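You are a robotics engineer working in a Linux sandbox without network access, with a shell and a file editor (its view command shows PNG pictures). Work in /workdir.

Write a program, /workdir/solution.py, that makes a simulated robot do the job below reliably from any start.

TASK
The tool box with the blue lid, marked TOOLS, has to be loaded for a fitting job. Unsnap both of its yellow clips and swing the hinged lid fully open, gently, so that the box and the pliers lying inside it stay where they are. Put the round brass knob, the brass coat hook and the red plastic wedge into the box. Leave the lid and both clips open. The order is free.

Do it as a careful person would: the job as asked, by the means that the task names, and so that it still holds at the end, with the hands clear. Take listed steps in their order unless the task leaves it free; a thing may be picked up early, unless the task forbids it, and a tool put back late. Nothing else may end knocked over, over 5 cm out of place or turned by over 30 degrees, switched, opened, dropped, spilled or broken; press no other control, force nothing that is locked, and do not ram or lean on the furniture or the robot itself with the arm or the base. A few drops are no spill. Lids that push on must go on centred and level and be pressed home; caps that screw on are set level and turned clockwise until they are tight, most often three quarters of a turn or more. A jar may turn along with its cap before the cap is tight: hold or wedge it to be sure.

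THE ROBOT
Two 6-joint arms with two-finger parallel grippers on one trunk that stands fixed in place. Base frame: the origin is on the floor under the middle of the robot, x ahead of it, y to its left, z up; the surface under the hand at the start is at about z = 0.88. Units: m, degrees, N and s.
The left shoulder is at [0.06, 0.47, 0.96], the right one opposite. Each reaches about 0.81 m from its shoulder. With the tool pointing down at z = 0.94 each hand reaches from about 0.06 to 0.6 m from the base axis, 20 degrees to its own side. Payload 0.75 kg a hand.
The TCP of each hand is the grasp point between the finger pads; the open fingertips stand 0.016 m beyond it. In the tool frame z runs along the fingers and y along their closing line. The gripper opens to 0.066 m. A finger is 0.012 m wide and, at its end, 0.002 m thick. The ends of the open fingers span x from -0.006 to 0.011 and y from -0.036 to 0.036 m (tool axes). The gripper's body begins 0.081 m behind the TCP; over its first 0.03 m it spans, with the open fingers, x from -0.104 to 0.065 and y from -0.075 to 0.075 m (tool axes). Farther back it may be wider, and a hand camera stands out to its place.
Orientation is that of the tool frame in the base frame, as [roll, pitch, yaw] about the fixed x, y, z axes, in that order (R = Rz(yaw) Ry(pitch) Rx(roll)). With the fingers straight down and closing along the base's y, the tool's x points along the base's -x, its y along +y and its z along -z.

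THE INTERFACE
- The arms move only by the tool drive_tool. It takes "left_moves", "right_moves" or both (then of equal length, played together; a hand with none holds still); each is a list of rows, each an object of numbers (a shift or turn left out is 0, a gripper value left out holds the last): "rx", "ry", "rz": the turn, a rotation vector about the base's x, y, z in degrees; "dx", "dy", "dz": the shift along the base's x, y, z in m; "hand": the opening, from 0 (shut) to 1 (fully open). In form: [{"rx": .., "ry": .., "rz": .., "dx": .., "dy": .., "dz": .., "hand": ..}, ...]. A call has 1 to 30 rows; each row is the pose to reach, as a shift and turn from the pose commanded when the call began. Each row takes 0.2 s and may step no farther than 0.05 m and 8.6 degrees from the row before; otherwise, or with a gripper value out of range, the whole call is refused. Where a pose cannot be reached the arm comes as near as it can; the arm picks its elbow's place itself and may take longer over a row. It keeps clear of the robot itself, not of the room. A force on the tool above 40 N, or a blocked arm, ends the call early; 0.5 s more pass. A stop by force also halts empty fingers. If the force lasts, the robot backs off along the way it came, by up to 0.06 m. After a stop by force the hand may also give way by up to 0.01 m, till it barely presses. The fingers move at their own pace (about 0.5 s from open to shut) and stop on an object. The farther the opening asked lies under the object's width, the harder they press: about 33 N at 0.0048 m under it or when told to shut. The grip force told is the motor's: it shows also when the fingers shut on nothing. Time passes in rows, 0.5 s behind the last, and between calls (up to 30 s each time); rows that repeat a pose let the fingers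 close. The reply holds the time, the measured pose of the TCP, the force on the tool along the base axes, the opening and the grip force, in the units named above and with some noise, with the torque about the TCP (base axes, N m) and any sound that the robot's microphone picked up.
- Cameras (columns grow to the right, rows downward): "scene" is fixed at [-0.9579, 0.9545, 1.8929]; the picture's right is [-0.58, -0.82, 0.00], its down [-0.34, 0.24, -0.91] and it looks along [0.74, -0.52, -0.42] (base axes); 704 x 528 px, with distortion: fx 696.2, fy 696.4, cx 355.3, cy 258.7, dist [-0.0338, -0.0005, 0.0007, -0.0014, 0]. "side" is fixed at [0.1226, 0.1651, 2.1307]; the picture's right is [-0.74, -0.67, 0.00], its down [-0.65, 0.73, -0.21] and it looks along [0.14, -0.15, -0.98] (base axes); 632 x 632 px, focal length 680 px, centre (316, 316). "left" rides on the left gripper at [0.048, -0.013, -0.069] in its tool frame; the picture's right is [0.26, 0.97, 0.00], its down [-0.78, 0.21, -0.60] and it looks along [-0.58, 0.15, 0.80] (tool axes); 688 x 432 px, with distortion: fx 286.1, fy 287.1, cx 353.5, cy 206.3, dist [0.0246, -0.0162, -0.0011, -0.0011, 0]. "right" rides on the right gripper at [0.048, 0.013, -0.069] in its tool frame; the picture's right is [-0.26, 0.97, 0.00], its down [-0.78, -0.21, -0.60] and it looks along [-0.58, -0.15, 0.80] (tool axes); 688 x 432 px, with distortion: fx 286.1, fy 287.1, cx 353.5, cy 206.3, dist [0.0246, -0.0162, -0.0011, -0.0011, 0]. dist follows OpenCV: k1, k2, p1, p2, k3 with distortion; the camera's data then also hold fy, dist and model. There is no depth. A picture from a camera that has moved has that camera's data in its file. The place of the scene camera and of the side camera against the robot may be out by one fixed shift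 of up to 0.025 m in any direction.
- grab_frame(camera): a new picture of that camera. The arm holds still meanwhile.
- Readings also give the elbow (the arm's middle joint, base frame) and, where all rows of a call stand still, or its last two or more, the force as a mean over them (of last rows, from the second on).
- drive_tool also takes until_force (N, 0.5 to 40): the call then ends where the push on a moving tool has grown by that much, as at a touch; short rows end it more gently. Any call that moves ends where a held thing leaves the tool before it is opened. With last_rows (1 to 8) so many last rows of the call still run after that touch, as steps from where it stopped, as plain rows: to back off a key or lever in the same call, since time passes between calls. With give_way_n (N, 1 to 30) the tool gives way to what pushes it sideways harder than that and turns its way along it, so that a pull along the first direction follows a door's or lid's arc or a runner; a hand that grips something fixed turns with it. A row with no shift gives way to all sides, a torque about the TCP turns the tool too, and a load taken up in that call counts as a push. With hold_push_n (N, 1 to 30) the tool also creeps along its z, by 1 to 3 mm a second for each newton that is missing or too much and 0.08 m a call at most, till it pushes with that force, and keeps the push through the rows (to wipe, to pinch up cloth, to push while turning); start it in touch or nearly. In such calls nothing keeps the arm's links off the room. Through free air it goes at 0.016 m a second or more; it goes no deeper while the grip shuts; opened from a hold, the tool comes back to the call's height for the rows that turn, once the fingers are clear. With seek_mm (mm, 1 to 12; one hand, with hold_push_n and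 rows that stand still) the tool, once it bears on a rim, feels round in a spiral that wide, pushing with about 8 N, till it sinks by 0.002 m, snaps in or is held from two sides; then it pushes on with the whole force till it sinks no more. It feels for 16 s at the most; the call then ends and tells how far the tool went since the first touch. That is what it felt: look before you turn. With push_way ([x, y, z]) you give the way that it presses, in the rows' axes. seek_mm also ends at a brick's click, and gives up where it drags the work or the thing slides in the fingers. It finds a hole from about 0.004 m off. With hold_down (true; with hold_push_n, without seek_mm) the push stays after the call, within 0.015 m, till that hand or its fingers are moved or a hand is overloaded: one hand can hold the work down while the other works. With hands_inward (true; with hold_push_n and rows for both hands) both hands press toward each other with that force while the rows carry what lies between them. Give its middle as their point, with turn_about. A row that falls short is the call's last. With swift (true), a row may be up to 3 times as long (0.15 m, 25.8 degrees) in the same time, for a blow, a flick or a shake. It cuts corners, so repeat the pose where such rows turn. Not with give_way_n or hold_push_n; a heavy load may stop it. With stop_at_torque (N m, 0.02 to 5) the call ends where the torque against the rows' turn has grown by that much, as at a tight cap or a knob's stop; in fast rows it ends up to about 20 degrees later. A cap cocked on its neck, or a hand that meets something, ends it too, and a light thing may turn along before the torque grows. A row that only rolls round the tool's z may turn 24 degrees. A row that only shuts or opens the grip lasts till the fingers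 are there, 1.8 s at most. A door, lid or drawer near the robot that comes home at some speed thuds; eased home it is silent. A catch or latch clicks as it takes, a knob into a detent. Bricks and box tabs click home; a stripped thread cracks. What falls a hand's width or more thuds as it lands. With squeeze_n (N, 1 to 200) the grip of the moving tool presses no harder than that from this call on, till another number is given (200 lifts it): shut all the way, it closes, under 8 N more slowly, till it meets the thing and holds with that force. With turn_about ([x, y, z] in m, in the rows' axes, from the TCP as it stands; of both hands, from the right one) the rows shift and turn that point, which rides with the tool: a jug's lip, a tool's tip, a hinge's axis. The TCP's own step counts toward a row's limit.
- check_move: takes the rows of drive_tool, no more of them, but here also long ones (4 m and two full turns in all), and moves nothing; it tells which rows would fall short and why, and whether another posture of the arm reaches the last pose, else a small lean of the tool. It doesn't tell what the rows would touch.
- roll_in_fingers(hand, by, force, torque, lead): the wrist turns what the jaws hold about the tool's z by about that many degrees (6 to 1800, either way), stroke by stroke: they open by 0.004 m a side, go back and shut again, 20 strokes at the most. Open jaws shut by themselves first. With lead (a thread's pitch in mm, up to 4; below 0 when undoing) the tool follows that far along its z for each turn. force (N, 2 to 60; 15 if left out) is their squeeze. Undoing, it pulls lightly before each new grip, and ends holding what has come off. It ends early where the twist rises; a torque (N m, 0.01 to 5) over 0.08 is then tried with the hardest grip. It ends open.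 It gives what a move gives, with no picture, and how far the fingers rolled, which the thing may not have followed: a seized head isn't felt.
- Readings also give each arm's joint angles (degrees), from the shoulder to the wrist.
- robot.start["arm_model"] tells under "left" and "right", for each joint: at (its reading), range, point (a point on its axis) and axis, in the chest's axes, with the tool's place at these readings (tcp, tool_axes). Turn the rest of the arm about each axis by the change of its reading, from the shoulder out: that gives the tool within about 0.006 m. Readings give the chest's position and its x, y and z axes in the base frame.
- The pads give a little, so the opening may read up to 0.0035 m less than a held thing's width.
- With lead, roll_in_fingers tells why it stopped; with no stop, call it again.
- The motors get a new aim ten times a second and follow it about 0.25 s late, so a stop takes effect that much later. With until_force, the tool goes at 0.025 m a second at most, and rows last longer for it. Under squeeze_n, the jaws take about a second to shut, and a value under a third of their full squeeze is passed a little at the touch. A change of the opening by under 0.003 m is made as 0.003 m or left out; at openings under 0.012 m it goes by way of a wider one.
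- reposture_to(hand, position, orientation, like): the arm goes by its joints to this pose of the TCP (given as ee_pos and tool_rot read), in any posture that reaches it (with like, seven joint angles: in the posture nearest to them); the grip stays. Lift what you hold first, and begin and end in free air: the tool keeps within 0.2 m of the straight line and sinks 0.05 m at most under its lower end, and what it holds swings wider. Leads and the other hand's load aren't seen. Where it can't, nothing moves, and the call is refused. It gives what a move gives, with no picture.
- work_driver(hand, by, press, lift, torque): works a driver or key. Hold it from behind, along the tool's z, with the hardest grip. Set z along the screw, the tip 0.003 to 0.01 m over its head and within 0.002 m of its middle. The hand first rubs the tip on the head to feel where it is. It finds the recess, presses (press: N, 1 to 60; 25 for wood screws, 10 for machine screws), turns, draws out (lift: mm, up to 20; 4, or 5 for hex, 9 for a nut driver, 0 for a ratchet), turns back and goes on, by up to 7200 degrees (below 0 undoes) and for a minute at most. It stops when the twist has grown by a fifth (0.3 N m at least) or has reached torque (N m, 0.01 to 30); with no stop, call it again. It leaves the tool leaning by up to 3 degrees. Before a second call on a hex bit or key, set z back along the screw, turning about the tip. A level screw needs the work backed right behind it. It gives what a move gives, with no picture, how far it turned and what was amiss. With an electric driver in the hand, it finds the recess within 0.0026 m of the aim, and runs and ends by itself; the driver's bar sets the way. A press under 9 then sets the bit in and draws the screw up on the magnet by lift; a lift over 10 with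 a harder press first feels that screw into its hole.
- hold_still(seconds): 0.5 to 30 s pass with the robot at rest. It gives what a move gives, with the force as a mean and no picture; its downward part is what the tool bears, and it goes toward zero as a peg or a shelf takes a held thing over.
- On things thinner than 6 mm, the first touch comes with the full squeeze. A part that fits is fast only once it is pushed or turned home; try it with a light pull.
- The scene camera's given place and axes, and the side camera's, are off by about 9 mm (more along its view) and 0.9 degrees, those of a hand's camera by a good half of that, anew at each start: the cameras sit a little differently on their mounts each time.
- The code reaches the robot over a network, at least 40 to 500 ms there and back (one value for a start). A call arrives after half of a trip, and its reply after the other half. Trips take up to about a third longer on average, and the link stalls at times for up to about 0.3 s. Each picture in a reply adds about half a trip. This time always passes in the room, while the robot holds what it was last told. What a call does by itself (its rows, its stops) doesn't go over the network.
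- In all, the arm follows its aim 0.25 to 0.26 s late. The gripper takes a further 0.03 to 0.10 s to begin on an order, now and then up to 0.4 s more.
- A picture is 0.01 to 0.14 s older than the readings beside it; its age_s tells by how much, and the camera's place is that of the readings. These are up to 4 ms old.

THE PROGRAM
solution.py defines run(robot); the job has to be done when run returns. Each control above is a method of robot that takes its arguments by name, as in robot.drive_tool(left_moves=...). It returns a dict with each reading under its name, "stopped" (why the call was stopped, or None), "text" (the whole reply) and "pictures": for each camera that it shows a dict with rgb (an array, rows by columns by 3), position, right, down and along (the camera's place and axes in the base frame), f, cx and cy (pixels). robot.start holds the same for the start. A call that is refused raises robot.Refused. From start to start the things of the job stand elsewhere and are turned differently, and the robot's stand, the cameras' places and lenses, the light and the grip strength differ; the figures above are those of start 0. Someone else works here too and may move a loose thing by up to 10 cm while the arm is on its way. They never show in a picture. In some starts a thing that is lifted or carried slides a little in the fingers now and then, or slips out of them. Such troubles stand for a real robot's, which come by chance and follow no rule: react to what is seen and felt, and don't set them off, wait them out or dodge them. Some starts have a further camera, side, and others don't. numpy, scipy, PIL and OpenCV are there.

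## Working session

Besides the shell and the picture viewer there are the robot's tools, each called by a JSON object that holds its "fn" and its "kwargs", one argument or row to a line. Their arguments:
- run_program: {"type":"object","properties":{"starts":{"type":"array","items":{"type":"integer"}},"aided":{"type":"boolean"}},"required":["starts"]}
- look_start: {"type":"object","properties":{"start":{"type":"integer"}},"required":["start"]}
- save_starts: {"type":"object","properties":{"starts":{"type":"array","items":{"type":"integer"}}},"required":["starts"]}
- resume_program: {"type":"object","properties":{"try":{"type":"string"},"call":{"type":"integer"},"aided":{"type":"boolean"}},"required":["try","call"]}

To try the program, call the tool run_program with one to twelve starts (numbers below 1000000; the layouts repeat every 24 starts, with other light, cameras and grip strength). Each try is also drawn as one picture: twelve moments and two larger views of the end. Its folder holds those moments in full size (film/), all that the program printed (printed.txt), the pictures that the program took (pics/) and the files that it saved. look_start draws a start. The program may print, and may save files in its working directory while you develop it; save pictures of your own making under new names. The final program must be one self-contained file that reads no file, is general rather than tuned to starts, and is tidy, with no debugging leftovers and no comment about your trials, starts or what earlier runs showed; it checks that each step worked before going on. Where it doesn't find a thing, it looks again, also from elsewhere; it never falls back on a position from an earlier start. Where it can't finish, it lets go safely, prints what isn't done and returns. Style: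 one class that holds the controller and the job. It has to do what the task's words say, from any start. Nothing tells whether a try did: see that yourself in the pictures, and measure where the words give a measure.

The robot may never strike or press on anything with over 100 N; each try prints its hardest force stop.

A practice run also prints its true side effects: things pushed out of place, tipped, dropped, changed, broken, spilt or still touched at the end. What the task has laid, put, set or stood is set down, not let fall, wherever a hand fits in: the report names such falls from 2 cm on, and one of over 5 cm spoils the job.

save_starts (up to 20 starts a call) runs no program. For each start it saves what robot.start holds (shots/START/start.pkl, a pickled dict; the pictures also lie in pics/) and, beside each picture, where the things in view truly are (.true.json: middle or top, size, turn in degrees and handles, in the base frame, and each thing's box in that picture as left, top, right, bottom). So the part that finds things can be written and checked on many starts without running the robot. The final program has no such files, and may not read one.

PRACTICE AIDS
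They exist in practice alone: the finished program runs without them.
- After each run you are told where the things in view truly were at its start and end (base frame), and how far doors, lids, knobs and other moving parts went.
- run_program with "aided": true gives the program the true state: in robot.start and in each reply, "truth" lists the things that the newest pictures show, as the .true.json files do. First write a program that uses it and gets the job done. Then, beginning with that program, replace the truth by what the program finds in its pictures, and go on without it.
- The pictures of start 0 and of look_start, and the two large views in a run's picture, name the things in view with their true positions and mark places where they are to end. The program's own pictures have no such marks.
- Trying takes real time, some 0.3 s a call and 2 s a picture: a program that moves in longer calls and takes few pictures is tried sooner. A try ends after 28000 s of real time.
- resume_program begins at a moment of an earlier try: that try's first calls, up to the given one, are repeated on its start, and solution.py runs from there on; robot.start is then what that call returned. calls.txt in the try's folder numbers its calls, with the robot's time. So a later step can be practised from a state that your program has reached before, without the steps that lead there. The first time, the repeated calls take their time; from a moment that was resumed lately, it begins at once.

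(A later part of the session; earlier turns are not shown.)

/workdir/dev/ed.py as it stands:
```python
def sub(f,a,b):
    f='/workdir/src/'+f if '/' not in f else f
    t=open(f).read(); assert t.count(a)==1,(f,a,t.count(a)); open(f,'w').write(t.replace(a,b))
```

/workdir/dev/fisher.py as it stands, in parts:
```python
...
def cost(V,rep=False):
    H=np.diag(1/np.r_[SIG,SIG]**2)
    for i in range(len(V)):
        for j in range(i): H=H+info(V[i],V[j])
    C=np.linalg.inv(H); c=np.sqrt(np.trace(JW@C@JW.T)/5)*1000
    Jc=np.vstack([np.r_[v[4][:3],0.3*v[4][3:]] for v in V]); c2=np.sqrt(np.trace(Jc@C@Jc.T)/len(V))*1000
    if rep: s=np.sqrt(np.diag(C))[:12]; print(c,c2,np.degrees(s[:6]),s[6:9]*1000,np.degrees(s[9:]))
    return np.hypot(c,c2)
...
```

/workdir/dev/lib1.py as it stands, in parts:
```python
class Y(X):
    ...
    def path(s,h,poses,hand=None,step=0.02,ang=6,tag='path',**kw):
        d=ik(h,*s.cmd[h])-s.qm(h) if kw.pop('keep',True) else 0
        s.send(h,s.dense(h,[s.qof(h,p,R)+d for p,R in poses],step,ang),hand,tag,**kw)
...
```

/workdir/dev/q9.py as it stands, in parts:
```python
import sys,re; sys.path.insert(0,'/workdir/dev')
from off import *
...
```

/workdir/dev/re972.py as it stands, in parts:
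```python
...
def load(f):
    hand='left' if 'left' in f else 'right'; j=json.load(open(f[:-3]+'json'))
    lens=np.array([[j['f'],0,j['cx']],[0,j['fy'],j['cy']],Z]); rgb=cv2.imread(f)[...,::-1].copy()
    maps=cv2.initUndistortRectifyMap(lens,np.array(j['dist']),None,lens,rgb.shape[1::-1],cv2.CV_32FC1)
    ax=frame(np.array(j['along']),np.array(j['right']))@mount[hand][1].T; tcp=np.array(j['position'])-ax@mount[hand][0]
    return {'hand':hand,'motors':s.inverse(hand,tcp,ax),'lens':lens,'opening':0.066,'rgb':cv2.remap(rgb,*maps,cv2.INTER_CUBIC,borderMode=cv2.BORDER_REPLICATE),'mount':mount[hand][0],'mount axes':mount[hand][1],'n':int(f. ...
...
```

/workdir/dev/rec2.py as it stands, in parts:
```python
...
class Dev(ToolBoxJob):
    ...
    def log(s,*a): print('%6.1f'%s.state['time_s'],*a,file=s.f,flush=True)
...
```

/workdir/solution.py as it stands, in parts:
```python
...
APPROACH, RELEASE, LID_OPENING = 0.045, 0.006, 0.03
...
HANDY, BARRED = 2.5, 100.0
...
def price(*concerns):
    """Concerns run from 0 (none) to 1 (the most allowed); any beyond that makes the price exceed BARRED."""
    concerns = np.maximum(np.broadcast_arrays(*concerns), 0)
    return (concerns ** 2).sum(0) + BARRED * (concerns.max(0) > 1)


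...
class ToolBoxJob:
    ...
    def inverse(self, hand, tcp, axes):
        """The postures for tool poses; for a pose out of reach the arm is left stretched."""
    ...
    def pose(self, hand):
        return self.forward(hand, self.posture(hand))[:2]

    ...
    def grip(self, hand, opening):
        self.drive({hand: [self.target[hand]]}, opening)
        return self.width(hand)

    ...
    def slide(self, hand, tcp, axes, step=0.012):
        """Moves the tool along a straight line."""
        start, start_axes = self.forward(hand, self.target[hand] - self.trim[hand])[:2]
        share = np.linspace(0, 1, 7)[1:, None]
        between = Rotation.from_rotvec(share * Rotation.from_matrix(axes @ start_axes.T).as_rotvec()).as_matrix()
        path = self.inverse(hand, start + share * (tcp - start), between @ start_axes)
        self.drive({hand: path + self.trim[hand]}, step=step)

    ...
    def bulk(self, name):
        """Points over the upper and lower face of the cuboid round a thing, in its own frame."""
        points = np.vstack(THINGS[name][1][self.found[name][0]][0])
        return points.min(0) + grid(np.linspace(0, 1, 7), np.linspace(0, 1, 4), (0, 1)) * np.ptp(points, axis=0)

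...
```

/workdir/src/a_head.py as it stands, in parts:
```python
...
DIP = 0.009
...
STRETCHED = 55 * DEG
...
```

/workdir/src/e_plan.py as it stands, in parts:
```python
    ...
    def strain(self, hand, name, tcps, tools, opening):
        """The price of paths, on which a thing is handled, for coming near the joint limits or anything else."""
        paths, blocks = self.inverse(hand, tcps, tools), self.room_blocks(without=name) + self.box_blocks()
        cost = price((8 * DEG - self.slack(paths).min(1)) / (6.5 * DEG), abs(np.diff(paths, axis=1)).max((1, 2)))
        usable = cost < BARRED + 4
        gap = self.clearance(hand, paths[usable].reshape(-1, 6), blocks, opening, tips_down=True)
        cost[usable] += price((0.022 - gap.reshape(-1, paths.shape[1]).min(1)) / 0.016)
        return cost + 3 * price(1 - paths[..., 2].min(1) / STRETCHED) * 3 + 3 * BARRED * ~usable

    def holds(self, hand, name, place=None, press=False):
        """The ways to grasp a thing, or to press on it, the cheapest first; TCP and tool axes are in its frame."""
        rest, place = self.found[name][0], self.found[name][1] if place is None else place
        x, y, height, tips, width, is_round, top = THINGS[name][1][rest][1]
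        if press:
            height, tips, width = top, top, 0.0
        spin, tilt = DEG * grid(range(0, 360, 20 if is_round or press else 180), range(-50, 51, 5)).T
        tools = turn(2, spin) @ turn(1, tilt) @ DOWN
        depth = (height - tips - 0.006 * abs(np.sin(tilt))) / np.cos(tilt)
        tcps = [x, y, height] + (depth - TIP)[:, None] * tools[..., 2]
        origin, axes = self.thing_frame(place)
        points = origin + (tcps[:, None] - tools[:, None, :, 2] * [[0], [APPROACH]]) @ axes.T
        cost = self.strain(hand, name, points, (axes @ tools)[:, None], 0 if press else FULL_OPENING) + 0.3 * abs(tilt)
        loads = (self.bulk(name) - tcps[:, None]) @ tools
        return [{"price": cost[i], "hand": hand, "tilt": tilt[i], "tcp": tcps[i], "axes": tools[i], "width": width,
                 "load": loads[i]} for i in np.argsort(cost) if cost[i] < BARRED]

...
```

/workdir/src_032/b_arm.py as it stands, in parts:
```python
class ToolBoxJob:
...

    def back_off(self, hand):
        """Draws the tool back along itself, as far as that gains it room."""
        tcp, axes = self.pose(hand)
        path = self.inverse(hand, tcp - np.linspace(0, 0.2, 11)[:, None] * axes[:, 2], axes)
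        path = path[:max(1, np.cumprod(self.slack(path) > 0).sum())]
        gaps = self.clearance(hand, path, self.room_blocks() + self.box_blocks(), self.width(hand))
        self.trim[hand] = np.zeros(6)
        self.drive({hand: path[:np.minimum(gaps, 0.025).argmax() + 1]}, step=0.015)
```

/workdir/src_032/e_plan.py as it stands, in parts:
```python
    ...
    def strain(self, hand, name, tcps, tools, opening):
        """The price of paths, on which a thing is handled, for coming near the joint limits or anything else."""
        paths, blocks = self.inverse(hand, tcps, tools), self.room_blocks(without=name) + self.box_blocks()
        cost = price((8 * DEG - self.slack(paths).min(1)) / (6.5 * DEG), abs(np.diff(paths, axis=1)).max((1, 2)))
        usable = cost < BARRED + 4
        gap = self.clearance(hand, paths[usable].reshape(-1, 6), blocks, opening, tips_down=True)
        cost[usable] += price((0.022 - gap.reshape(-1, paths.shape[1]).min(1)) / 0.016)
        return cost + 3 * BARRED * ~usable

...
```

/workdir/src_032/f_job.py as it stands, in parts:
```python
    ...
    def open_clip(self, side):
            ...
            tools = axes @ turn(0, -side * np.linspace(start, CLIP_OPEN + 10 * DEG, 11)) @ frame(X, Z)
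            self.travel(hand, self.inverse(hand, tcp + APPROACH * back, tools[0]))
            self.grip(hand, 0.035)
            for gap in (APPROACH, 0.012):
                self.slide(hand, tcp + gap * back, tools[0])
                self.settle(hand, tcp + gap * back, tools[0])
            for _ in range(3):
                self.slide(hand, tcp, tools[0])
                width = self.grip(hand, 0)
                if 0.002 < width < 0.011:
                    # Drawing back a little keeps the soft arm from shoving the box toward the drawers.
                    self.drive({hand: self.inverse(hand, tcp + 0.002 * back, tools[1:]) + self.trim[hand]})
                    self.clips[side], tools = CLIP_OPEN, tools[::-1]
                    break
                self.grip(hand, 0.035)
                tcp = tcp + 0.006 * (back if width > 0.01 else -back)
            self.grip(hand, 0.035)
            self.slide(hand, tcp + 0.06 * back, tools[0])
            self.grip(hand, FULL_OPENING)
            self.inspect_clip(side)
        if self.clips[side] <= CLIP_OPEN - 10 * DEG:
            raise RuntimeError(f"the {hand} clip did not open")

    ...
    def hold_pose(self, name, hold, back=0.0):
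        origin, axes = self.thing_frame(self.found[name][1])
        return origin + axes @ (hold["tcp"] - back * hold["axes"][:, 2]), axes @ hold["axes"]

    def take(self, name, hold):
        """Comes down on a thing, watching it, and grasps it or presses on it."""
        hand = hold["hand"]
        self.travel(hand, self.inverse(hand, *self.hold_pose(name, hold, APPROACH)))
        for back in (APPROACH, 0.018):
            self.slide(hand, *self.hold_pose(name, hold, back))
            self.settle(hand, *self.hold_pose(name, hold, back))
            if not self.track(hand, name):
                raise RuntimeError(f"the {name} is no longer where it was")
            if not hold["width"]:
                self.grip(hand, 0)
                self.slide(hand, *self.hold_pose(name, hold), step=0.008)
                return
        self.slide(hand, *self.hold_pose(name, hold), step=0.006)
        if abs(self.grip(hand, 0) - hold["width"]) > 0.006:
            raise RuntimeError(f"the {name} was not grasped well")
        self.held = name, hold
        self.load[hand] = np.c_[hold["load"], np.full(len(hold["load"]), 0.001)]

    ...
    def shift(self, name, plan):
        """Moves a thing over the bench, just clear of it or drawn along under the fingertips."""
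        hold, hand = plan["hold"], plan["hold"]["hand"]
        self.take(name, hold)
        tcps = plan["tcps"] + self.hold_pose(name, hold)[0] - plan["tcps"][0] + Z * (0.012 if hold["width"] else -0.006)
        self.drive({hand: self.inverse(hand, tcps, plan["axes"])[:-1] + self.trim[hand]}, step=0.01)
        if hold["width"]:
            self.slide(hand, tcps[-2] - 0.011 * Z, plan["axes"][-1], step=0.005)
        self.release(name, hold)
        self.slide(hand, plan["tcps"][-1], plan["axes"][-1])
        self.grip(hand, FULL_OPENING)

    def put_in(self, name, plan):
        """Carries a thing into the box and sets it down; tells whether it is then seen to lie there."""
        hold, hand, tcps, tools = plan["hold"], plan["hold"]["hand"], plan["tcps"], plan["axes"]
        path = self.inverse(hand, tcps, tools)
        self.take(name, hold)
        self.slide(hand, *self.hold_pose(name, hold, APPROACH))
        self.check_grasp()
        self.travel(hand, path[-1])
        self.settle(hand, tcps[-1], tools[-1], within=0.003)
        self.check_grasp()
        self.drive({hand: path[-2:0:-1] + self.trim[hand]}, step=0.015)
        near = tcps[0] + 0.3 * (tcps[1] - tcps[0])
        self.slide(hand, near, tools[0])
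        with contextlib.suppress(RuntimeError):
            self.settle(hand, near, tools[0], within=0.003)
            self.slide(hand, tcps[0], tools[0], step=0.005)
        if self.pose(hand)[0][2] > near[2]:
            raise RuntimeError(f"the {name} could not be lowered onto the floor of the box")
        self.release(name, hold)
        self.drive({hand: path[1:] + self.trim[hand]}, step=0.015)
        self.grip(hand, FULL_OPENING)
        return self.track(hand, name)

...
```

```bash
cd /workdir && python3 - <<'E'
import sys; sys.path.insert(0,'/workdir/dev')
from ed import sub
sub('e_plan.py','''        return cost + 3 * price(1 - paths[..., 2].min(1) / STRETCHED) * 3 + 3 * BARRED * ~usable''','''        return cost + 3 * BARRED * ~usable''')
sub('e_plan.py','''        loads = (self.bulk(name) - tcps[:, None]) @ tools
        return [{"price": cost[i], "hand": hand, "tilt": tilt[i], "tcp": tcps[i], "axes": tools[i], "width": width,
                 "load": loads[i]} for i in np.argsort(cost) if cost[i] < BARRED]''','''        cost += 6 * price(1 - self.inverse(hand, points[:, 0], axes @ tools)[:, 2] / STRETCHED)
        loads, dip = (self.bulk(name) - tcps[:, None]) @ tools, DIP if press or tips < 0.005 else 0.0
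        return [{"price": cost[i], "hand": hand, "tilt": tilt[i], "tcp": tcps[i], "axes": tools[i], "width": width,
                 "load": loads[i], "dip": dip} for i in np.argsort(cost) if cost[i] < BARRED]''')
sub('f_job.py','''        """Comes down on a thing, watching it, and grasps it or presses on it."""''','''        """Comes down on a thing, watching it, and grasps it or presses on it; returns how far above plan it did."""''')
sub('f_job.py','''                self.grip(hand, 0)
                self.slide(hand, *self.hold_pose(name, hold), step=0.008)
                return
        self.slide(hand, *self.hold_pose(name, hold), step=0.006)
        if abs(self.grip(hand, 0) - hold["width"]) > 0.006:
            raise RuntimeError(f"the {name} was not grasped well")
        self.held = name, hold
        self.load[hand] = np.c_[hold["load"], np.full(len(hold["load"]), 0.001)]
''','''                self.grip(hand, 0)
                break
        tcp, tool = self.hold_pose(name, hold)
        self.slide(hand, tcp, tool, step=0.006)
        if hold["dip"]:
            lag = np.clip(self.pose(hand)[0][2] - tcp[2], 0, DIP)
            self.slide(hand, tcp - (hold["dip"] + lag / 2) * Z, tool, step=0.004)
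        if hold["width"]:
            if abs(self.grip(hand, 0) - hold["width"]) > 0.006:
                raise RuntimeError(f"the {name} was not grasped well")
            self.held = name, hold
            self.load[hand] = np.c_[hold["load"], np.full(len(hold["load"]), 0.001)]
        return self.pose(hand)[0][2] - tcp[2]
''')
sub('f_job.py','''        self.take(name, hold)
        tcps = plan["tcps"] + self.hold_pose(name, hold)[0] - plan["tcps"][0] + Z * (0.012 if hold["width"] else -0.006)
''','''        rise = self.take(name, hold) + (0.012 if hold["width"] else -0.006)
        tcps = plan["tcps"] + self.hold_pose(name, hold)[0] - plan["tcps"][0] + rise * Z
''')
sub('f_job.py','''        self.take(name, hold)
        self.slide(hand, *self.hold_pose(name, hold, APPROACH))
''','''        bottom = tcps[0] + self.take(name, hold) * Z
        self.slide(hand, *self.hold_pose(name, hold, APPROACH))
''')
sub('f_job.py','''        near = tcps[0] + 0.3 * (tcps[1] - tcps[0])''','''        near = bottom + 0.3 * (tcps[1] - tcps[0])''')
sub('f_job.py','''            self.slide(hand, tcps[0], tools[0], step=0.005)''','''            self.slide(hand, bottom, tools[0], step=0.005)''')
E
cat src/*.py dev/rec2.py > solution.py
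export OMP_NUM_THREADS=1 OPENBLAS_NUM_THREADS=1
cd dev; (timeout 570 python3 lay3.py 1 0 2 5 10 11 12 > /tmp/n1.txt 2>&1 &) ; timeout 570 python3 lay3.py 1 0 16 19 20 3 21 > /tmp/n2.txt 2>&1; sleep 20; cat /tmp/n1.txt /tmp/n2.txt
```

```text
 2 by -0.12 | coat 0.44 l 1.8 e99/39/24 t10 | wedg -0.43 r 2.0 e109/100/86 t-20 | knob -0.28 r 0.3 e109/58/46 t30
 5 by -0.12 | coat 0.34 l 1.5 e112/38/24 t10 | wedg -0.36 900.0>rD4.5 r 0.9 e100/90/57 t10 | knob -0.29 r 0.2 e136/60/55 t15
10 by -0.20 | coat 0.31 r 0.3 e57/67/62 t35 | wedg -0.41 900.0>rD4.0 r 1.5 e86/84/71 t0 | knob -0.34 r 0.3 e105/76/45 t0
11 by -0.11 | coat 0.35 l 1.8 e119/44/23 t-5 | wedg -0.4 r 2.0 e153/87/71 t-30 | knob -0.28 r 0.3 e144/85/44 t15
12 by -0.13 | coat 0.43 2.6>lc1.4 r 0.9 e49/81/81 t-45 | wedg -0.36 r 1.0 e112/89/52 t10 | knob -0.28 r 0.3 e145/93/62 t20
16 by -0.14 | coat 0.38 102.6>lc1.5 r 0.6 e47/82/82 t-45 | wedg -0.43 900.0>rD5.6 r 1.1 e145/88/51 t15 | knob -0.26 r 0.3 e142/94/67 t10
19 by -0.12 | coat 0.29 104.9>lc4.4 102.4>lc1.8 r 1.5 e41/60/60 t-50 | wedg -0.34 r 0.9 e97/79/53 t5 | knob -0.28 r 0.3 e125/83/65 t25
20 by -0.09 | coat 0.29 l 2.4 e129/50/25 t-45 | wedg -0.31 r 1.6 e100/94/73 t-20 | knob -0.39 r 0.4 e125/84/62 t-25
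 3 by 0.05 | wedg -0.42 103.4>rc2.8 r 1.3 e94/62/41 t5 | knob -0.31 r 0.4 e124/62/34 t5 | coat 0.33 l 0.2 e105/84/54 t15
21 by 0.09 | wedg -0.39 102.9>rc2.5 r 1.6 e91/48/33 t0 | knob -0.32 r 0.4 e113/52/52 t-25 | coat 0.3 l 0.4 e145/82/40 t30
```

{"fn": "run_program", "kwargs": {
  "starts": [970,972,979,994],
  "aided": true
}}

```text
start 970: the program ran to its end; ended at 385 s after 180 calls; force stops 0; side effects: none; picture: runs/034_start970/film.png
truly, at the start (base frame, m): tool box left latch middle [0.386, -0.08, 1.006], turned to 0.0 degrees (shut 0.0, open 90.0); tool box right latch middle [0.386, -0.32, 1.006], turned to 0.0 degrees (shut 0.0, open 90.0); tool box lid middle [0.503, -0.2, 1.048], turned to -0.0 degrees (shut 0.0, open 100.0); cabinet knob middle [0.441, -0.534, 0.892], turned -91.0 degrees; tool box middle [0.505, -0.2, 0.96], turned -90.0 degrees; coat hook middle [0.351, 0.111, 0.887], turned 25.0 degrees; levelling wedge middle [0.592, -0.609, 0.887], turned 78.0 degrees; screw cup middle [0.465, 0.36, 0.92], turned -90.0 degrees; parts cup middle [0.42, -0.76, 0.92], turned -90.0 degrees; small angle bracket drawer middle [0.717, -0.486, 1.1], slid to 0.0 (shut 0.0, open 0.111); tiny wire connector drawer middle [0.717, 0.374, 1.202], slid to 0.0 (shut 0.0, open 0.111); tiny metric fluted dowel drawer middle [0.717, 0.374, 1.1], slid to 0.0 (shut 0.0, open 0.111); small metric wall anchor drawer middle [0.717, -0.486, 1.034], slid to -0.0 (shut 0.0, open 0.111); large angle bracket drawer middle [0.717, -0.582, 1.1], slid to 0.0 (shut 0.0, open 0.111); large inch fluted dowel drawer middle [0.717, -0.344, 1.202], slid to -0.0 (shut 0.0, open 0.111); tiny bed bolt drawer middle [0.717, -0.344, 1.1], slid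 to -0.0 (shut 0.0, open 0.111)
truly, at the end (base frame, m): tool box left latch middle [0.385, -0.074, 1.0], turned to 90.0 degrees (shut 0.0, open 90.0); tool box right latch middle [0.385, -0.327, 1.0], turned to 90.0 degrees (shut 0.0, open 90.0); tool box lid middle [0.617, -0.201, 1.146], turned to 90.4 degrees (shut 0.0, open 100.0); cabinet knob middle [0.561, -0.24, 0.897], turned -97.0 degrees; tool box middle [0.504, -0.201, 0.96], turned -90.0 degrees; coat hook middle [0.508, -0.064, 0.892], turned 88.0 degrees; levelling wedge middle [0.548, -0.32, 0.892], turned 62.0 degrees; screw cup middle [0.465, 0.36, 0.92], turned -90.0 degrees; parts cup middle [0.42, -0.76, 0.92], turned -90.0 degrees; small angle bracket drawer middle [0.717, -0.486, 1.1], slid to 0.0 (shut 0.0, open 0.111); large angle bracket drawer middle [0.717, -0.582, 1.1], slid to 0.0 (shut 0.0, open 0.111); small metric wall anchor drawer middle [0.717, -0.486, 1.034], slid to -0.0 (shut 0.0, open 0.111); tiny wire connector drawer middle [0.717, 0.374, 1.202], slid to 0.0 (shut 0.0, open 0.111); large inch fluted dowel drawer middle [0.717, -0.344, 1.202], slid to -0.0 (shut 0.0, open 0.111); tiny metric fluted dowel drawer middle [0.717, 0.374, 1.1], slid to 0.0 (shut 0.0, open 0.111); tiny bed bolt drawer middle [0.717, -0.344, 1.1], slid to -0.0 (shut 0.0, open 0.111)
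truly, parts that move: tool box left latch turns from 0 (shut) to 90 (open) degrees: 0 at the start, 0 to 90 on the way, 90 at the end; tool box right latch turns from 0 (shut) to 90 (open) degrees: 0 at the start, 0 to 90 on the way, 90 at the end; tool box lid turns from 0 (shut) to 100 (open) degrees: -0 at the start, -0 to 90.5 on the way, 90.4 at the end; small angle bracket drawer slides from 0 (shut) to 111 (open) mm: 0 at the start, 0 to 0 on the way, 0 at the end; tiny wire connector drawer slides from 0 (shut) to 111 (open) mm: 0 at the start, 0 to 0 on the way, 0 at the end; tiny metric fluted dowel drawer slides from 0 (shut) to 111 (open) mm: 0 at the start, 0 to 0 on the way, 0 at the end; small metric wall anchor drawer slides from 0 (shut) to 111 (open) mm: -0 at the start, -0 to -0 on the way, -0 at the end; large angle bracket drawer slides from 0 (shut) to 111 (open) mm: 0 at the start, 0 to 0 on the way, 0 at the end
The box is open and loaded.

start 972: the program ran to its end; ended at 306 s after 159 calls; force stops 0; side effects: none; picture: runs/034_start972/film.png
truly, at the start (base frame, m): tool box left latch middle [0.291, -0.004, 1.006], turned to 0.0 degrees (shut 0.0, open 90.0); tool box right latch middle [0.291, -0.244, 1.006], turned to 0.0 degrees (shut 0.0, open 90.0); tool box lid middle [0.408, -0.124, 1.048], turned to -0.0 degrees (shut 0.0, open 100.0); cabinet knob middle [0.31, -0.404, 0.892], turned -6.0 degrees; tool box middle [0.41, -0.124, 0.96], turned -90.0 degrees; coat hook middle [0.422, 0.301, 0.887], turned 81.0 degrees; levelling wedge middle [0.396, -0.486, 0.887], turned 26.0 degrees; screw cup middle [0.37, 0.436, 0.92], turned -90.0 degrees; parts cup middle [0.37, -0.61, 0.92], turned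 -90.0 degrees; medium door bumper middle [0.619, 0.316, 1.26], turned -100.0 degrees; small wire connector drawer middle [0.667, 0.428, 1.202], slid to 0.0 (shut 0.0, open 0.111); large angle bracket drawer middle [0.667, -0.432, 1.1], slid to 0.0 (shut 0.0, open 0.111); tiny wire connector drawer middle [0.667, 0.524, 1.202], slid to 0.0 (shut 0.0, open 0.111); small metric fluted dowel drawer middle [0.667, 0.428, 1.1], slid to 0.0 (shut 0.0, open 0.111); small metric wire connector drawer middle [0.667, -0.528, 1.1], slid to 0.0 (shut 0.0, open 0.111); tiny metric fluted dowel drawer middle [0.667, 0.524, 1.1], slid to 0.0 (shut 0.0, open 0.111)
truly, at the end (base frame, m): tool box left latch middle [0.284, -0.003, 1.0], turned to 90.0 degrees (shut 0.0, open 90.0); tool box right latch middle [0.291, -0.256, 1.0], turned to 90.0 degrees (shut 0.0, open 90.0); tool box lid middle [0.536, -0.123, 1.143], turned to 99.8 degrees (shut 0.0, open 100.0); cabinet knob middle [0.39, 0.018, 0.897], turned 32.0 degrees; tool box middle [0.406, -0.126, 0.96], turned -88.0 degrees; coat hook middle [0.445, -0.004, 0.892], turned 64.0 degrees; levelling wedge middle [0.364, -0.249, 0.892], turned 110.0 degrees; pliers middle [0.399, -0.127, 0.893], turned -88.0 degrees; screw cup middle [0.37, 0.436, 0.92], turned -90.0 degrees; parts cup middle [0.37, -0.61, 0.92], turned -90.0 degrees; large angle bracket drawer middle [0.667, -0.432, 1.1], slid to 0.0 (shut 0.0, open 0.111); medium door bumper middle [0.619, 0.316, 1.26], turned -100.0 degrees; small metric wire connector drawer middle [0.667, -0.528, 1.1], slid to 0.0 (shut 0.0, open 0.111); small wire connector drawer middle [0.667, 0.428, 1.202], slid to 0.0 (shut 0.0, open 0.111); tiny wire connector drawer middle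 [0.667, 0.524, 1.202], slid to 0.0 (shut 0.0, open 0.111); small metric fluted dowel drawer middle [0.667, 0.428, 1.1], slid to 0.0 (shut 0.0, open 0.111)
truly, parts that move: tool box left latch turns from 0 (shut) to 90 (open) degrees: 0 at the start, 0 to 90 on the way, 90 at the end; tool box right latch turns from 0 (shut) to 90 (open) degrees: 0 at the start, 0 to 90 on the way, 90 at the end; tool box lid turns from 0 (shut) to 100 (open) degrees: -0 at the start, -0 to 99.8 on the way, 99.8 at the end; small wire connector drawer slides from 0 (shut) to 111 (open) mm: 0 at the start, 0 to 0 on the way, 0 at the end; large angle bracket drawer slides from 0 (shut) to 111 (open) mm: 0 at the start, 0 to 0 on the way, 0 at the end; tiny wire connector drawer slides from 0 (shut) to 111 (open) mm: 0 at the start, 0 to 0 on the way, 0 at the end; small metric fluted dowel drawer slides from 0 (shut) to 111 (open) mm: 0 at the start, 0 to 0 on the way, 0 at the end; small metric wire connector drawer slides from 0 (shut) to 111 (open) mm: 0 at the start, 0 to 0 on the way, 0 at the end
The box is open and loaded.

start 979: the program ran to its end; ended at 454 s after 206 calls; force stops 1, the hardest at 40 N; side effects: none; picture: runs/034_start979/film.png
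truly, at the start (base frame, m): tool box left latch middle [0.341, -0.003, 1.006], turned to 0.0 degrees (shut 0.0, open 90.0); tool box right latch middle [0.341, -0.243, 1.006], turned to 0.0 degrees (shut 0.0, open 90.0); tool box lid middle [0.458, -0.123, 1.048], turned to -0.0 degrees (shut 0.0, open 100.0); cabinet knob middle [0.35, -0.401, 0.892], turned -140.0 degrees; tool box middle [0.46, -0.123, 0.96], turned -90.0 degrees; coat hook middle [0.451, 0.165, 0.887], turned -173.0 degrees; levelling wedge middle [0.487, -0.467, 0.887], turned -132.0 degrees; screw cup middle [0.42, 0.437, 0.92], turned -90.0 degrees; parts cup middle [0.42, -0.61, 0.92], turned -90.0 degrees; small wire connector drawer middle [0.717, 0.428, 1.202], slid to 0.0 (shut 0.0, open 0.111); small metric fluted dowel drawer middle [0.717, 0.428, 1.1], slid to 0.0 (shut 0.0, open 0.111); tiny wire connector drawer middle [0.717, 0.524, 1.202], slid to 0.0 (shut 0.0, open 0.111); large angle bracket drawer middle [0.717, -0.432, 1.1], slid to 0.0 (shut 0.0, open 0.111); tiny metric fluted dowel drawer middle [0.717, 0.524, 1.1], slid to 0.0 (shut 0.0, open 0.111); small metric wire connector drawer middle [0.717, -0.528, 1.1], slid to 0.0 (shut 0.0, open 0.111); small door bumper drawer middle [0.717, 0.428, 1.268], slid to -0.0 (shut 0.0, open 0.111)
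truly, at the end (base frame, m): tool box left latch middle [0.342, -0.002, 1.0], turned to 90.0 degrees (shut 0.0, open 90.0); tool box right latch middle [0.345, -0.254, 1.0], turned to 90.0 degrees (shut 0.0, open 90.0); tool box lid middle [0.592, -0.125, 1.143], turned to 100.0 degrees (shut 0.0, open 100.0); cabinet knob middle [0.493, -0.254, 0.897], turned 74.0 degrees; tool box middle [0.462, -0.126, 0.96], turned -89.0 degrees; coat hook middle [0.457, 0.001, 0.892], turned -91.0 degrees; levelling wedge middle [0.422, -0.244, 0.892], turned 117.0 degrees; pliers middle [0.454, -0.127, 0.893], turned -89.0 degrees; screw cup middle [0.42, 0.437, 0.92], turned -90.0 degrees; parts cup middle [0.42, -0.61, 0.92], turned -90.0 degrees; large angle bracket drawer middle [0.717, -0.432, 1.1], slid to 0.0 (shut 0.0, open 0.111); small wire connector drawer middle [0.717, 0.428, 1.202], slid to 0.0 (shut 0.0, open 0.111); tiny wire connector drawer middle [0.717, 0.524, 1.202], slid to 0.0 (shut 0.0, open 0.111); small metric wire connector drawer middle [0.717, -0.528, 1.1], slid to 0.0 (shut 0.0, open 0.111); small metric fluted dowel drawer middle [0.717, 0.428, 1.1], slid to 0.0 (shut 0.0, open 0.111); tiny metric fluted dowel drawer middle [0.717, 0.524, 1.1], slid to 0.0 (shut 0.0, open 0.111)
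truly, parts that move: tool box left latch turns from 0 (shut) to 90 (open) degrees: 0 at the start, 0 to 90 on the way, 90 at the end; tool box right latch turns from 0 (shut) to 90 (open) degrees: 0 at the start, 0 to 90 on the way, 90 at the end; tool box lid turns from 0 (shut) to 100 (open) degrees: -0 at the start, -0 to 100 on the way, 100 at the end; small wire connector drawer slides from 0 (shut) to 111 (open) mm: 0 at the start, 0 to 0 on the way, 0 at the end; small metric fluted dowel drawer slides from 0 (shut) to 111 (open) mm: 0 at the start, 0 to 0 on the way, 0 at the end; tiny wire connector drawer slides from 0 (shut) to 111 (open) mm: 0 at the start, 0 to 0 on the way, 0 at the end; large angle bracket drawer slides from 0 (shut) to 111 (open) mm: 0 at the start, 0 to 0 on the way, 0 at the end; tiny metric fluted dowel drawer slides from 0 (shut) to 111 (open) mm: 0 at the start, 0 to 0 on the way, 0 at the end
Trying again, as a move was stopped in row 1 (right hand): the force on the tool passed its limit at 40 N (the readings are from after the stop); the commanded pose is now the measured one.
The box is open and loaded.

start 994: the program ran to its end; ended at 526 s after 224 calls; force stops 2, the hardest at 42 N; side effects: none; picture: runs/034_start994/film.png
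truly, at the start (base frame, m): tool box left latch middle [0.386, -0.08, 1.006], turned to 0.0 degrees (shut 0.0, open 90.0); tool box right latch middle [0.386, -0.32, 1.006], turned to 0.0 degrees (shut 0.0, open 90.0); tool box lid middle [0.503, -0.2, 1.048], turned to -0.0 degrees (shut 0.0, open 100.0); cabinet knob middle [0.441, -0.534, 0.892], turned -91.0 degrees; tool box middle [0.505, -0.2, 0.96], turned -90.0 degrees; coat hook middle [0.351, 0.111, 0.887], turned 25.0 degrees; levelling wedge middle [0.592, -0.609, 0.887], turned 78.0 degrees; screw cup middle [0.465, 0.36, 0.92], turned -90.0 degrees; parts cup middle [0.42, -0.76, 0.92], turned -90.0 degrees; large shelf pin middle [0.665, -0.346, 1.324], turned 97.0 degrees; small angle bracket drawer middle [0.717, -0.486, 1.1], slid to 0.0 (shut 0.0, open 0.111); tiny wire connector drawer middle [0.717, 0.374, 1.202], slid to 0.0 (shut 0.0, open 0.111); tiny metric fluted dowel drawer middle [0.717, 0.374, 1.1], slid to 0.0 (shut 0.0, open 0.111); small metric wall anchor drawer middle [0.717, -0.486, 1.034], slid to -0.0 (shut 0.0, open 0.111); large angle bracket drawer middle [0.717, -0.582, 1.1], slid to 0.0 (shut 0.0, open 0.111); large inch fluted dowel drawer middle [0.717, -0.344, 1.202], slid to -0.0 (shut 0.0, open 0.111)
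truly, at the end (base frame, m): tool box left latch middle [0.385, -0.076, 1.0], turned to 90.0 degrees (shut 0.0, open 90.0); tool box right latch middle [0.386, -0.328, 1.0], turned to 90.0 degrees (shut 0.0, open 90.0); tool box lid middle [0.617, -0.201, 1.146], turned to 90.5 degrees (shut 0.0, open 100.0); cabinet knob middle [0.557, -0.235, 0.897], turned 163.0 degrees; tool box middle [0.504, -0.201, 0.96], turned -90.0 degrees; coat hook middle [0.502, -0.061, 0.892], turned 90.0 degrees; levelling wedge middle [0.542, -0.32, 0.892], turned 74.0 degrees; screw cup middle [0.465, 0.36, 0.92], turned -90.0 degrees; parts cup middle [0.42, -0.76, 0.92], turned -90.0 degrees; small angle bracket drawer middle [0.717, -0.486, 1.1], slid to 0.0 (shut 0.0, open 0.111); large shelf pin middle [0.665, -0.346, 1.324], turned 97.0 degrees; tiny wire connector drawer middle [0.717, 0.374, 1.202], slid to 0.0 (shut 0.0, open 0.111); tiny metric fluted dowel drawer middle [0.717, 0.374, 1.1], slid to 0.0 (shut 0.0, open 0.111); small metric wall anchor drawer middle [0.717, -0.486, 1.034], slid to -0.0 (shut 0.0, open 0.111); large angle bracket drawer middle [0.717, -0.582, 1.1], slid to 0.0 (shut 0.0, open 0.111); large inch fluted dowel drawer middle [0.717, -0.344, 1.202], slid to -0.0 (shut 0.0, open 0.111)
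truly, parts that move: tool box left latch turns from 0 (shut) to 90 (open) degrees: 0 at the start, 0 to 90 on the way, 90 at the end; tool box right latch turns from 0 (shut) to 90 (open) degrees: 0 at the start, 0 to 90 on the way, 90 at the end; tool box lid turns from 0 (shut) to 100 (open) degrees: -0 at the start, -0 to 90.5 on the way, 90.5 at the end; small angle bracket drawer slides from 0 (shut) to 111 (open) mm: 0 at the start, 0 to 0 on the way, 0 at the end; tiny wire connector drawer slides from 0 (shut) to 111 (open) mm: 0 at the start, 0 to 0 on the way, 0 at the end; tiny metric fluted dowel drawer slides from 0 (shut) to 111 (open) mm: 0 at the start, 0 to 0 on the way, 0 at the end; small metric wall anchor drawer slides from 0 (shut) to 111 (open) mm: -0 at the start, -0 to -0 on the way, -0 at the end; large angle bracket drawer slides from 0 (shut) to 111 (open) mm: 0 at the start, 0 to 0 on the way, 0 at the end
Trying again, as a move was stopped in row 1 (right hand): the force on the tool passed its limit at 42 N (the readings are from after the stop); the commanded pose is now the measured one.
Trying again, as a move was stopped in row 1 (right hand): the force on the tool passed its limit at 40 N (the readings are from after the stop); the commanded pose is now the measured one.
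The box is open and loaded.
```

```bash
cd /workdir && cat > dev/tk.py <<'E'
import sys,re
for d in sys.argv[1:]:
    L=open(d+'/log.txt').read().split('\n'); print('==',d)
    for i,l in enumerate(L):
        if re.match(r"\s*[\d.]+ take \[",l) or ('stopped in' in l and ' mv ' in l):
            for x in L[max(i-3,0):i+1]:
                if ' mv ' in x or x is l:
                    x=re.sub(r' +',' ',x); x=re.sub(r' box \[.*','',x); print(x[:150])
            print()
E
python3 dev/tk.py runs/034_start9{70,72,79,94}
```

```text
== runs/034_start970
 209.4 mv r take [0.3366 0.105 0.8972] err [-1. 1.4 0.6] F [-8.0, -24.6, -1.5] w 0.0661 q [72, 47, 55, -30, 56, -124] 
 210.9 mv r take [0.339 0.1044 0.8951] err [1.4 0.9 7.8] F [0.0, 6.0, 10.0] w 0.0658 q [72, 47, 56, -30, 55, -123] 
 212.7 mv r take [0.3387 0.1068 0.8948] err [1.1 3.2 7.5] F [5.5, 19.8, 12.8] w 0.0456 q [72, 47, 56, -31, 55, -123] 
 212.7 take ['coat hook']

 272.3 mv r take [ 0.5604 -0.6196 0.9456] err [-1.4 0. -0.2] F [2.2, 0.0, 5.8] w 0.0 q [-20, 18, 92, 14, 43, 151] 
 274.5 mv r take [ 0.5811 -0.6182 0.9106] err [-1.3 1.5 3.7] F [-15.9, 4.4, 3.0] w 0.0 q [-19, 24, 90, 14, 39, 151] 
 276.2 mv r take [ 0.5848 -0.6189 0.9094] err [ 2.4 0.8 13.4] F [5.0, -2.0, 15.7] w 0.0 q [-19, 24, 91, 15, 37, 150] 
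 276.2 take ['wedge']

 312.9 mv r take [ 0.5285 -0.6475 0.9006] err [ 1. -2.1 4.1] F [5.1, -1.3, 6.5] w 0.0661 q [-21, 32, 74, 0, 73, -99] 
 314.1 mv r take [ 0.5287 -0.6479 0.9003] err [ 1.2 -2.4 14.8] F [10.0, -2.6, 23.5] w 0.0661 q [-21, 32, 75, 0, 72, -99] 
 315.7 mv r take [ 0.5256 -0.6478 0.8999] err [-1.9 -2.4 14.5] F [-12.6, 5.1, 17.1] w 0.0409 q [-21, 31, 75, 0, 72, -99] 
 315.7 take ['wedge']

 363.2 mv r take [ 0.4438 -0.5325 0.9111] err [0.1 0.5 2. ] F [2.3, -2.4, 6.6] w 0.0658 q [-19, 11, 108, 23, 61, -98] 
 364.5 mv r take [ 0.4441 -0.5325 0.9117] err [0.4 0.4 2.6] F [3.3, -2.8, 11.3] w 0.0148 q [-20, 11, 108, 23, 61, -98] 
 364.5 take ['knob']

== runs/034_start972
 177.4 mv l take [0.416 0.2878 0.8958] err [-1.8 0.7 -1. ] F [1.2, -1.8, 6.7] w 0.0658 q [-32, 17, 100, 10, 67, 63] 
 178.6 mv l take [0.4162 0.2886 0.8922] err [-1.6 1.6 4.4] F [1.7, -2.8, 20.5] w 0.0661 q [-32, 17, 100, 10, 67, 63] 
 180.2 mv l take [0.4144 0.2882 0.8923] err [-3.4 1.1 4.5] F [-10.0, 2.5, 16.0] w 0.0459 q [-32, 17, 101, 10, 66, 63] 
 180.2 take ['coat hook']

 226.5 mv r take [ 0.3803 -0.4942 0.8965] err [ 0.5 -0.9 -0.8] F [1.8, 0.6, 7.3] w 0.0661 q [-1, 7, 114, -5, 68, -25] 
 227.8 mv r take [ 0.38 -0.494 0.8898] err [ 0.1 -0.7 1.5] F [4.1, 0.4, 12.3] w 0.0661 q [-1, 8, 115, -5, 66, -25] 
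 229.3 mv r take [ 0.3789 -0.4914 0.8895] err [-1. 2. 1.2] F [-4.9, 3.9, 12.6] w 0.0412 q [-1, 8, 115, -5, 66, -25] 
 229.3 take ['wedge']

 280.2 mv r take [ 0.3024 -0.4102 0.9099] err [0. 0.1 0.9] F [1.0, -1.7, 8.3] w 0.0661 q [-6, -15, 141, 31, 55, 78] 
 281.4 mv r take [ 0.3026 -0.4096 0.9092] err [0.2 0.7 0.2] F [-1.8, -2.1, 5.7] w 0.0165 q [-6, -15, 140, 31, 55, 78] 
 281.4 take ['knob']

== runs/034_start979
 201.1 mv l take [0.4556 0.2015 0.9414] err [-0. 0.1 1. ] F [6.5, -2.7, -5.4] w 0.0 q [-21, 19, 95, -39, 60, 89] 
 203.8 mv l take [0.4549 0.1739 0.9134] err [ 0.1 -2.4 9.9] F [2.3, -1.5, 7.0] w 0.0 q [-24, 22, 95, -41, 54, 90] 
 205.4 mv l take [0.4561 0.1721 0.9065] err [ 1.3 -4.3 16.5] F [0.4, 1.9, 10.9] w 0.0 q [-24, 23, 96, -43, 53, 91] 
 205.4 take ['coat hook']

 255.3 mv r take [0.3382 0.1204 0.9033] err [-1.6 0.7 8.4] F [-7.9, -34.8, -1.3] w 0.0661 q [77, 59, 38, -50, 71, 83] 
 257.0 mv r take [0.3382 0.12 0.8977] err [-1.7 0.3 16. ] F [0.0, 24.1, 12.1] w 0.0661 q [78, 59, 39, -51, 70, 84] 
 258.6 mv r take [0.3397 0.12 0.8979] err [-0.2 0.3 16.3] F [-3.4, -7.1, 8.8] w 0.0461 q [78, 59, 39, -51, 70, 84] 
 258.6 take ['coat hook']

 312.9 mv r take [ 0.4916 -0.4575 0.8955] err [-0.5 0.5 -1. ] F [4.4, -0.2, 6.1] w 0.0657 q [2, 20, 95, 0, 65, 133] 
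 314.2 mv r take [ 0.492 -0.4579 0.8951] err [-0.1 0.1 7.6] F [3.7, -0.9, 24.5] w 0.0661 q [2, 20, 95, 0, 64, 133] 
 315.2 mv r take [ 0.489 -0.4539 0.8951] err [0. 0. 0.] F [8.2, -2.1, 4.9] w 0.0472 q [2, 20, 96, 1, 65, 133] ['stops so far: 1, the hardest at 40 N',

 312.9 mv r take [ 0.4916 -0.4575 0.8955] err [-0.5 0.5 -1. ] F [4.4, -0.2, 6.1] w 0.0657 q [2, 20, 95, 0, 65, 133] 
 314.2 mv r take [ 0.492 -0.4579 0.8951] err [-0.1 0.1 7.6] F [3.7, -0.9, 24.5] w 0.0661 q [2, 20, 95, 0, 64, 133] 
 315.2 mv r take [ 0.489 -0.4539 0.8951] err [0. 0. 0.] F [8.2, -2.1, 4.9] w 0.0472 q [2, 20, 96, 1, 65, 133] ['stops so far: 1, the hardest at 40 N',
 315.2 take ['wedge'] RAISED RuntimeError('a move was stopped in row 1 (right hand): the force on the tool passed its limit at 40 N (the readings are 

 372.0 mv r take [ 0.4899 -0.4557 0.9016] err [1.6 0.4 4.6] F [3.5, -0.3, 7.1] w 0.0661 q [0, 17, 98, 4, 61, 130] ['stops so far: 1, the hardest at 40
 373.3 mv r take [ 0.4897 -0.4544 0.8956] err [1.4 1.7 9.9] F [4.9, -2.9, 21.3] w 0.0661 q [0, 17, 99, 4, 59, 129] ['stops so far: 1, the hardest at 4
 374.9 mv r take [ 0.4858 -0.4489 0.8952] err [-2.5 7.2 9.5] F [-9.0, 2.1, 19.3] w 0.041 q [1, 17, 100, 5, 60, 129] ['stops so far: 1, the hardest at 
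 374.9 take ['wedge']

 425.8 mv r take [ 0.3456 -0.4008 0.9097] err [-1.4 0.9 0.7] F [2.6, -2.3, 7.3] w 0.0659 q [3, -5, 128, 18, 57, 87] ['stops so far: 1, the hardest at 
 427.1 mv r take [ 0.3457 -0.4001 0.9085] err [-1.2 1.6 -0.5] F [4.3, -0.8, 9.6] w 0.0149 q [3, -5, 128, 18, 57, 86] ['stops so far: 1, the hardest at
 427.1 take ['knob']

== runs/034_start994
 229.4 mv r take [0.3408 0.1026 0.8952] err [ 0.1 -1.8 -1.4] F [-8.1, -24.6, 1.3] w 0.0659 q [71, 47, 55, -30, 57, -122] 
 230.9 mv r take [0.3412 0.1041 0.8949] err [ 0.6 -0.3 7.4] F [-1.4, 4.8, 12.2] w 0.0659 q [71, 47, 54, -31, 57, -121] 
 232.7 mv r take [0.3434 0.104 0.8947] err [ 2.7 -0.4 7.2] F [-2.1, 1.7, 10.9] w 0.0458 q [71, 47, 55, -31, 56, -121] 
 232.7 take ['coat hook']

 290.9 mv r take [ 0.5601 -0.6204 0.9436] err [ 0.4 0.3 -2.2] F [10.7, -3.8, -3.3] w 0.0 q [-20, 17, 94, 13, 40, 155] 
 293.8 mv r take [ 0.5807 -0.6186 0.9095] err [0.5 2. 2.7] F [-16.0, 3.8, 1.8] w 0.0 q [-19, 23, 93, 14, 36, 155] 
 295.6 mv r take [ 0.584 -0.6195 0.9091] err [ 3.7 1.1 12.6] F [2.8, -1.5, 13.7] w 0.0 q [-19, 23, 93, 14, 34, 154] 
 295.6 take ['wedge']

 335.0 mv r take [ 0.5227 -0.5899 0.9 ] err [-0.6 -0.9 3.1] F [4.3, 0.0, 11.2] w 0.0652 q [-12, 28, 81, -6, 71, -87] 
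 336.4 mv r take [ 0.5232 -0.5902 0.9 ] err [-0.1 -1.2 13.6] F [8.3, -1.6, 25.4] w 0.0659 q [-12, 28, 82, -6, 70, -87] 
 337.5 mv r take [ 0.5193 -0.589 0.9004] err [0. 0. 0.] F [-9.6, 1.4, -1.7] w 0.0452 q [-12, 27, 82, -6, 71, -87] ['stops so far: 1, the hardest at 42

 335.0 mv r take [ 0.5227 -0.5899 0.9 ] err [-0.6 -0.9 3.1] F [4.3, 0.0, 11.2] w 0.0652 q [-12, 28, 81, -6, 71, -87] 
 336.4 mv r take [ 0.5232 -0.5902 0.9 ] err [-0.1 -1.2 13.6] F [8.3, -1.6, 25.4] w 0.0659 q [-12, 28, 82, -6, 70, -87] 
 337.5 mv r take [ 0.5193 -0.589 0.9004] err [0. 0. 0.] F [-9.6, 1.4, -1.7] w 0.0452 q [-12, 27, 82, -6, 71, -87] ['stops so far: 1, the hardest at 42
 337.5 take ['wedge'] RAISED RuntimeError('a move was stopped in row 1 (right hand): the force on the tool passed its limit at 42 N (the readings are 

 389.4 mv r take [ 0.5197 -0.5869 0.8999] err [1.2 1.3 3.4] F [6.1, -2.5, 12.6] w 0.0652 q [-14, 27, 82, 0, 71, -89] ['stops so far: 1, the hardest at
 390.9 mv r take [ 0.5208 -0.5875 0.8997] err [ 2.3 0.7 13.9] F [7.9, -2.2, 25.8] w 0.0659 q [-14, 27, 82, 0, 70, -89] ['stops so far: 1, the hardest 
 391.9 mv r take [ 0.5196 -0.587 0.9003] err [0. 0. 0.] F [6.8, -2.0, 0.6] w 0.0534 q [-14, 27, 83, 0, 69, -89] ['stops so far: 2, the hardest at 42 N

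 389.4 mv r take [ 0.5197 -0.5869 0.8999] err [1.2 1.3 3.4] F [6.1, -2.5, 12.6] w 0.0652 q [-14, 27, 82, 0, 71, -89] ['stops so far: 1, the hardest at
 390.9 mv r take [ 0.5208 -0.5875 0.8997] err [ 2.3 0.7 13.9] F [7.9, -2.2, 25.8] w 0.0659 q [-14, 27, 82, 0, 70, -89] ['stops so far: 1, the hardest 
 391.9 mv r take [ 0.5196 -0.587 0.9003] err [0. 0. 0.] F [6.8, -2.0, 0.6] w 0.0534 q [-14, 27, 83, 0, 69, -89] ['stops so far: 2, the hardest at 42 N
 391.9 take ['wedge'] RAISED RuntimeError('a move was stopped in row 1 (right hand): the force on the tool passed its limit at 40 N (the readings are 

 448.2 mv r take [ 0.5174 -0.5842 0.9 ] err [1.8 2.2 3.1] F [7.5, -0.6, 10.9] w 0.0654 q [-12, 27, 83, -5, 70, -84] ['stops so far: 2, the hardest at 
 449.6 mv r take [ 0.5179 -0.5845 0.8999] err [ 2.3 1.9 13.5] F [9.5, -0.2, 23.5] w 0.0659 q [-12, 27, 83, -5, 69, -84] ['stops so far: 2, the hardest
 451.5 mv r take [ 0.5152 -0.584 0.8997] err [-0.3 2.4 13.3] F [0.5, 1.5, 24.1] w 0.041 q [-12, 26, 84, -5, 70, -84] ['stops so far: 2, the hardest at
 451.5 take ['wedge']

 498.0 mv r take [ 0.4439 -0.5328 0.9135] err [1.6 0.2 4.5] F [1.8, -2.3, 6.9] w 0.0659 q [-16, 8, 110, 16, 57, -77] ['stops so far: 2, the hardest at
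 499.4 mv r take [ 0.4438 -0.5312 0.9122] err [1.5 1.7 3.2] F [-7.1, 0.5, 2.5] w 0.015 q [-16, 8, 110, 17, 57, -78] ['stops so far: 2, the hardest at 
 499.4 take ['knob']
```

```bash
cd /workdir && python3 - <<'E'
import sys; sys.path.insert(0,'/workdir/dev')
from ed import sub
sub('f_job.py','''        if hold["dip"]:
            lag = np.clip(self.pose(hand)[0][2] - tcp[2], 0, DIP)
            self.slide(hand, tcp - (hold["dip"] + lag / 2) * Z, tool, step=0.004)
''','''        if hold["touch"]:
            self.touch_down(hand, tcp, tool)
''')
sub('e_plan.py','''        loads, dip = (self.bulk(name) - tcps[:, None]) @ tools, DIP if press or tips < 0.005 else 0.0
''','''        loads = (self.bulk(name) - tcps[:, None]) @ tools
''')
sub('e_plan.py','''"load": loads[i], "dip": dip}''','''"load": loads[i], "touch": press or tips < 0.005}''')
sub('b_arm.py','''    def back_off(self, hand):''','''    def touch_down(self, hand, tcp, axes):
        """Feels for the surface that is about under the fingertips, and eases off till they barely press on it."""
        with contextlib.suppress(RuntimeError):
            self.slide(hand, tcp - DIP * Z, axes, step=0.003)
        self.slide(hand, np.r_[tcp[:2], self.pose(hand)[0][2] - 0.002], axes, step=0.005)

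    def back_off(self, hand):''')
E
cat src/*.py dev/rec2.py > solution.py; sed -i 's/max(i-3,0)/max(i-4,0)/' dev/tk.py
```

```text
(no output)
```

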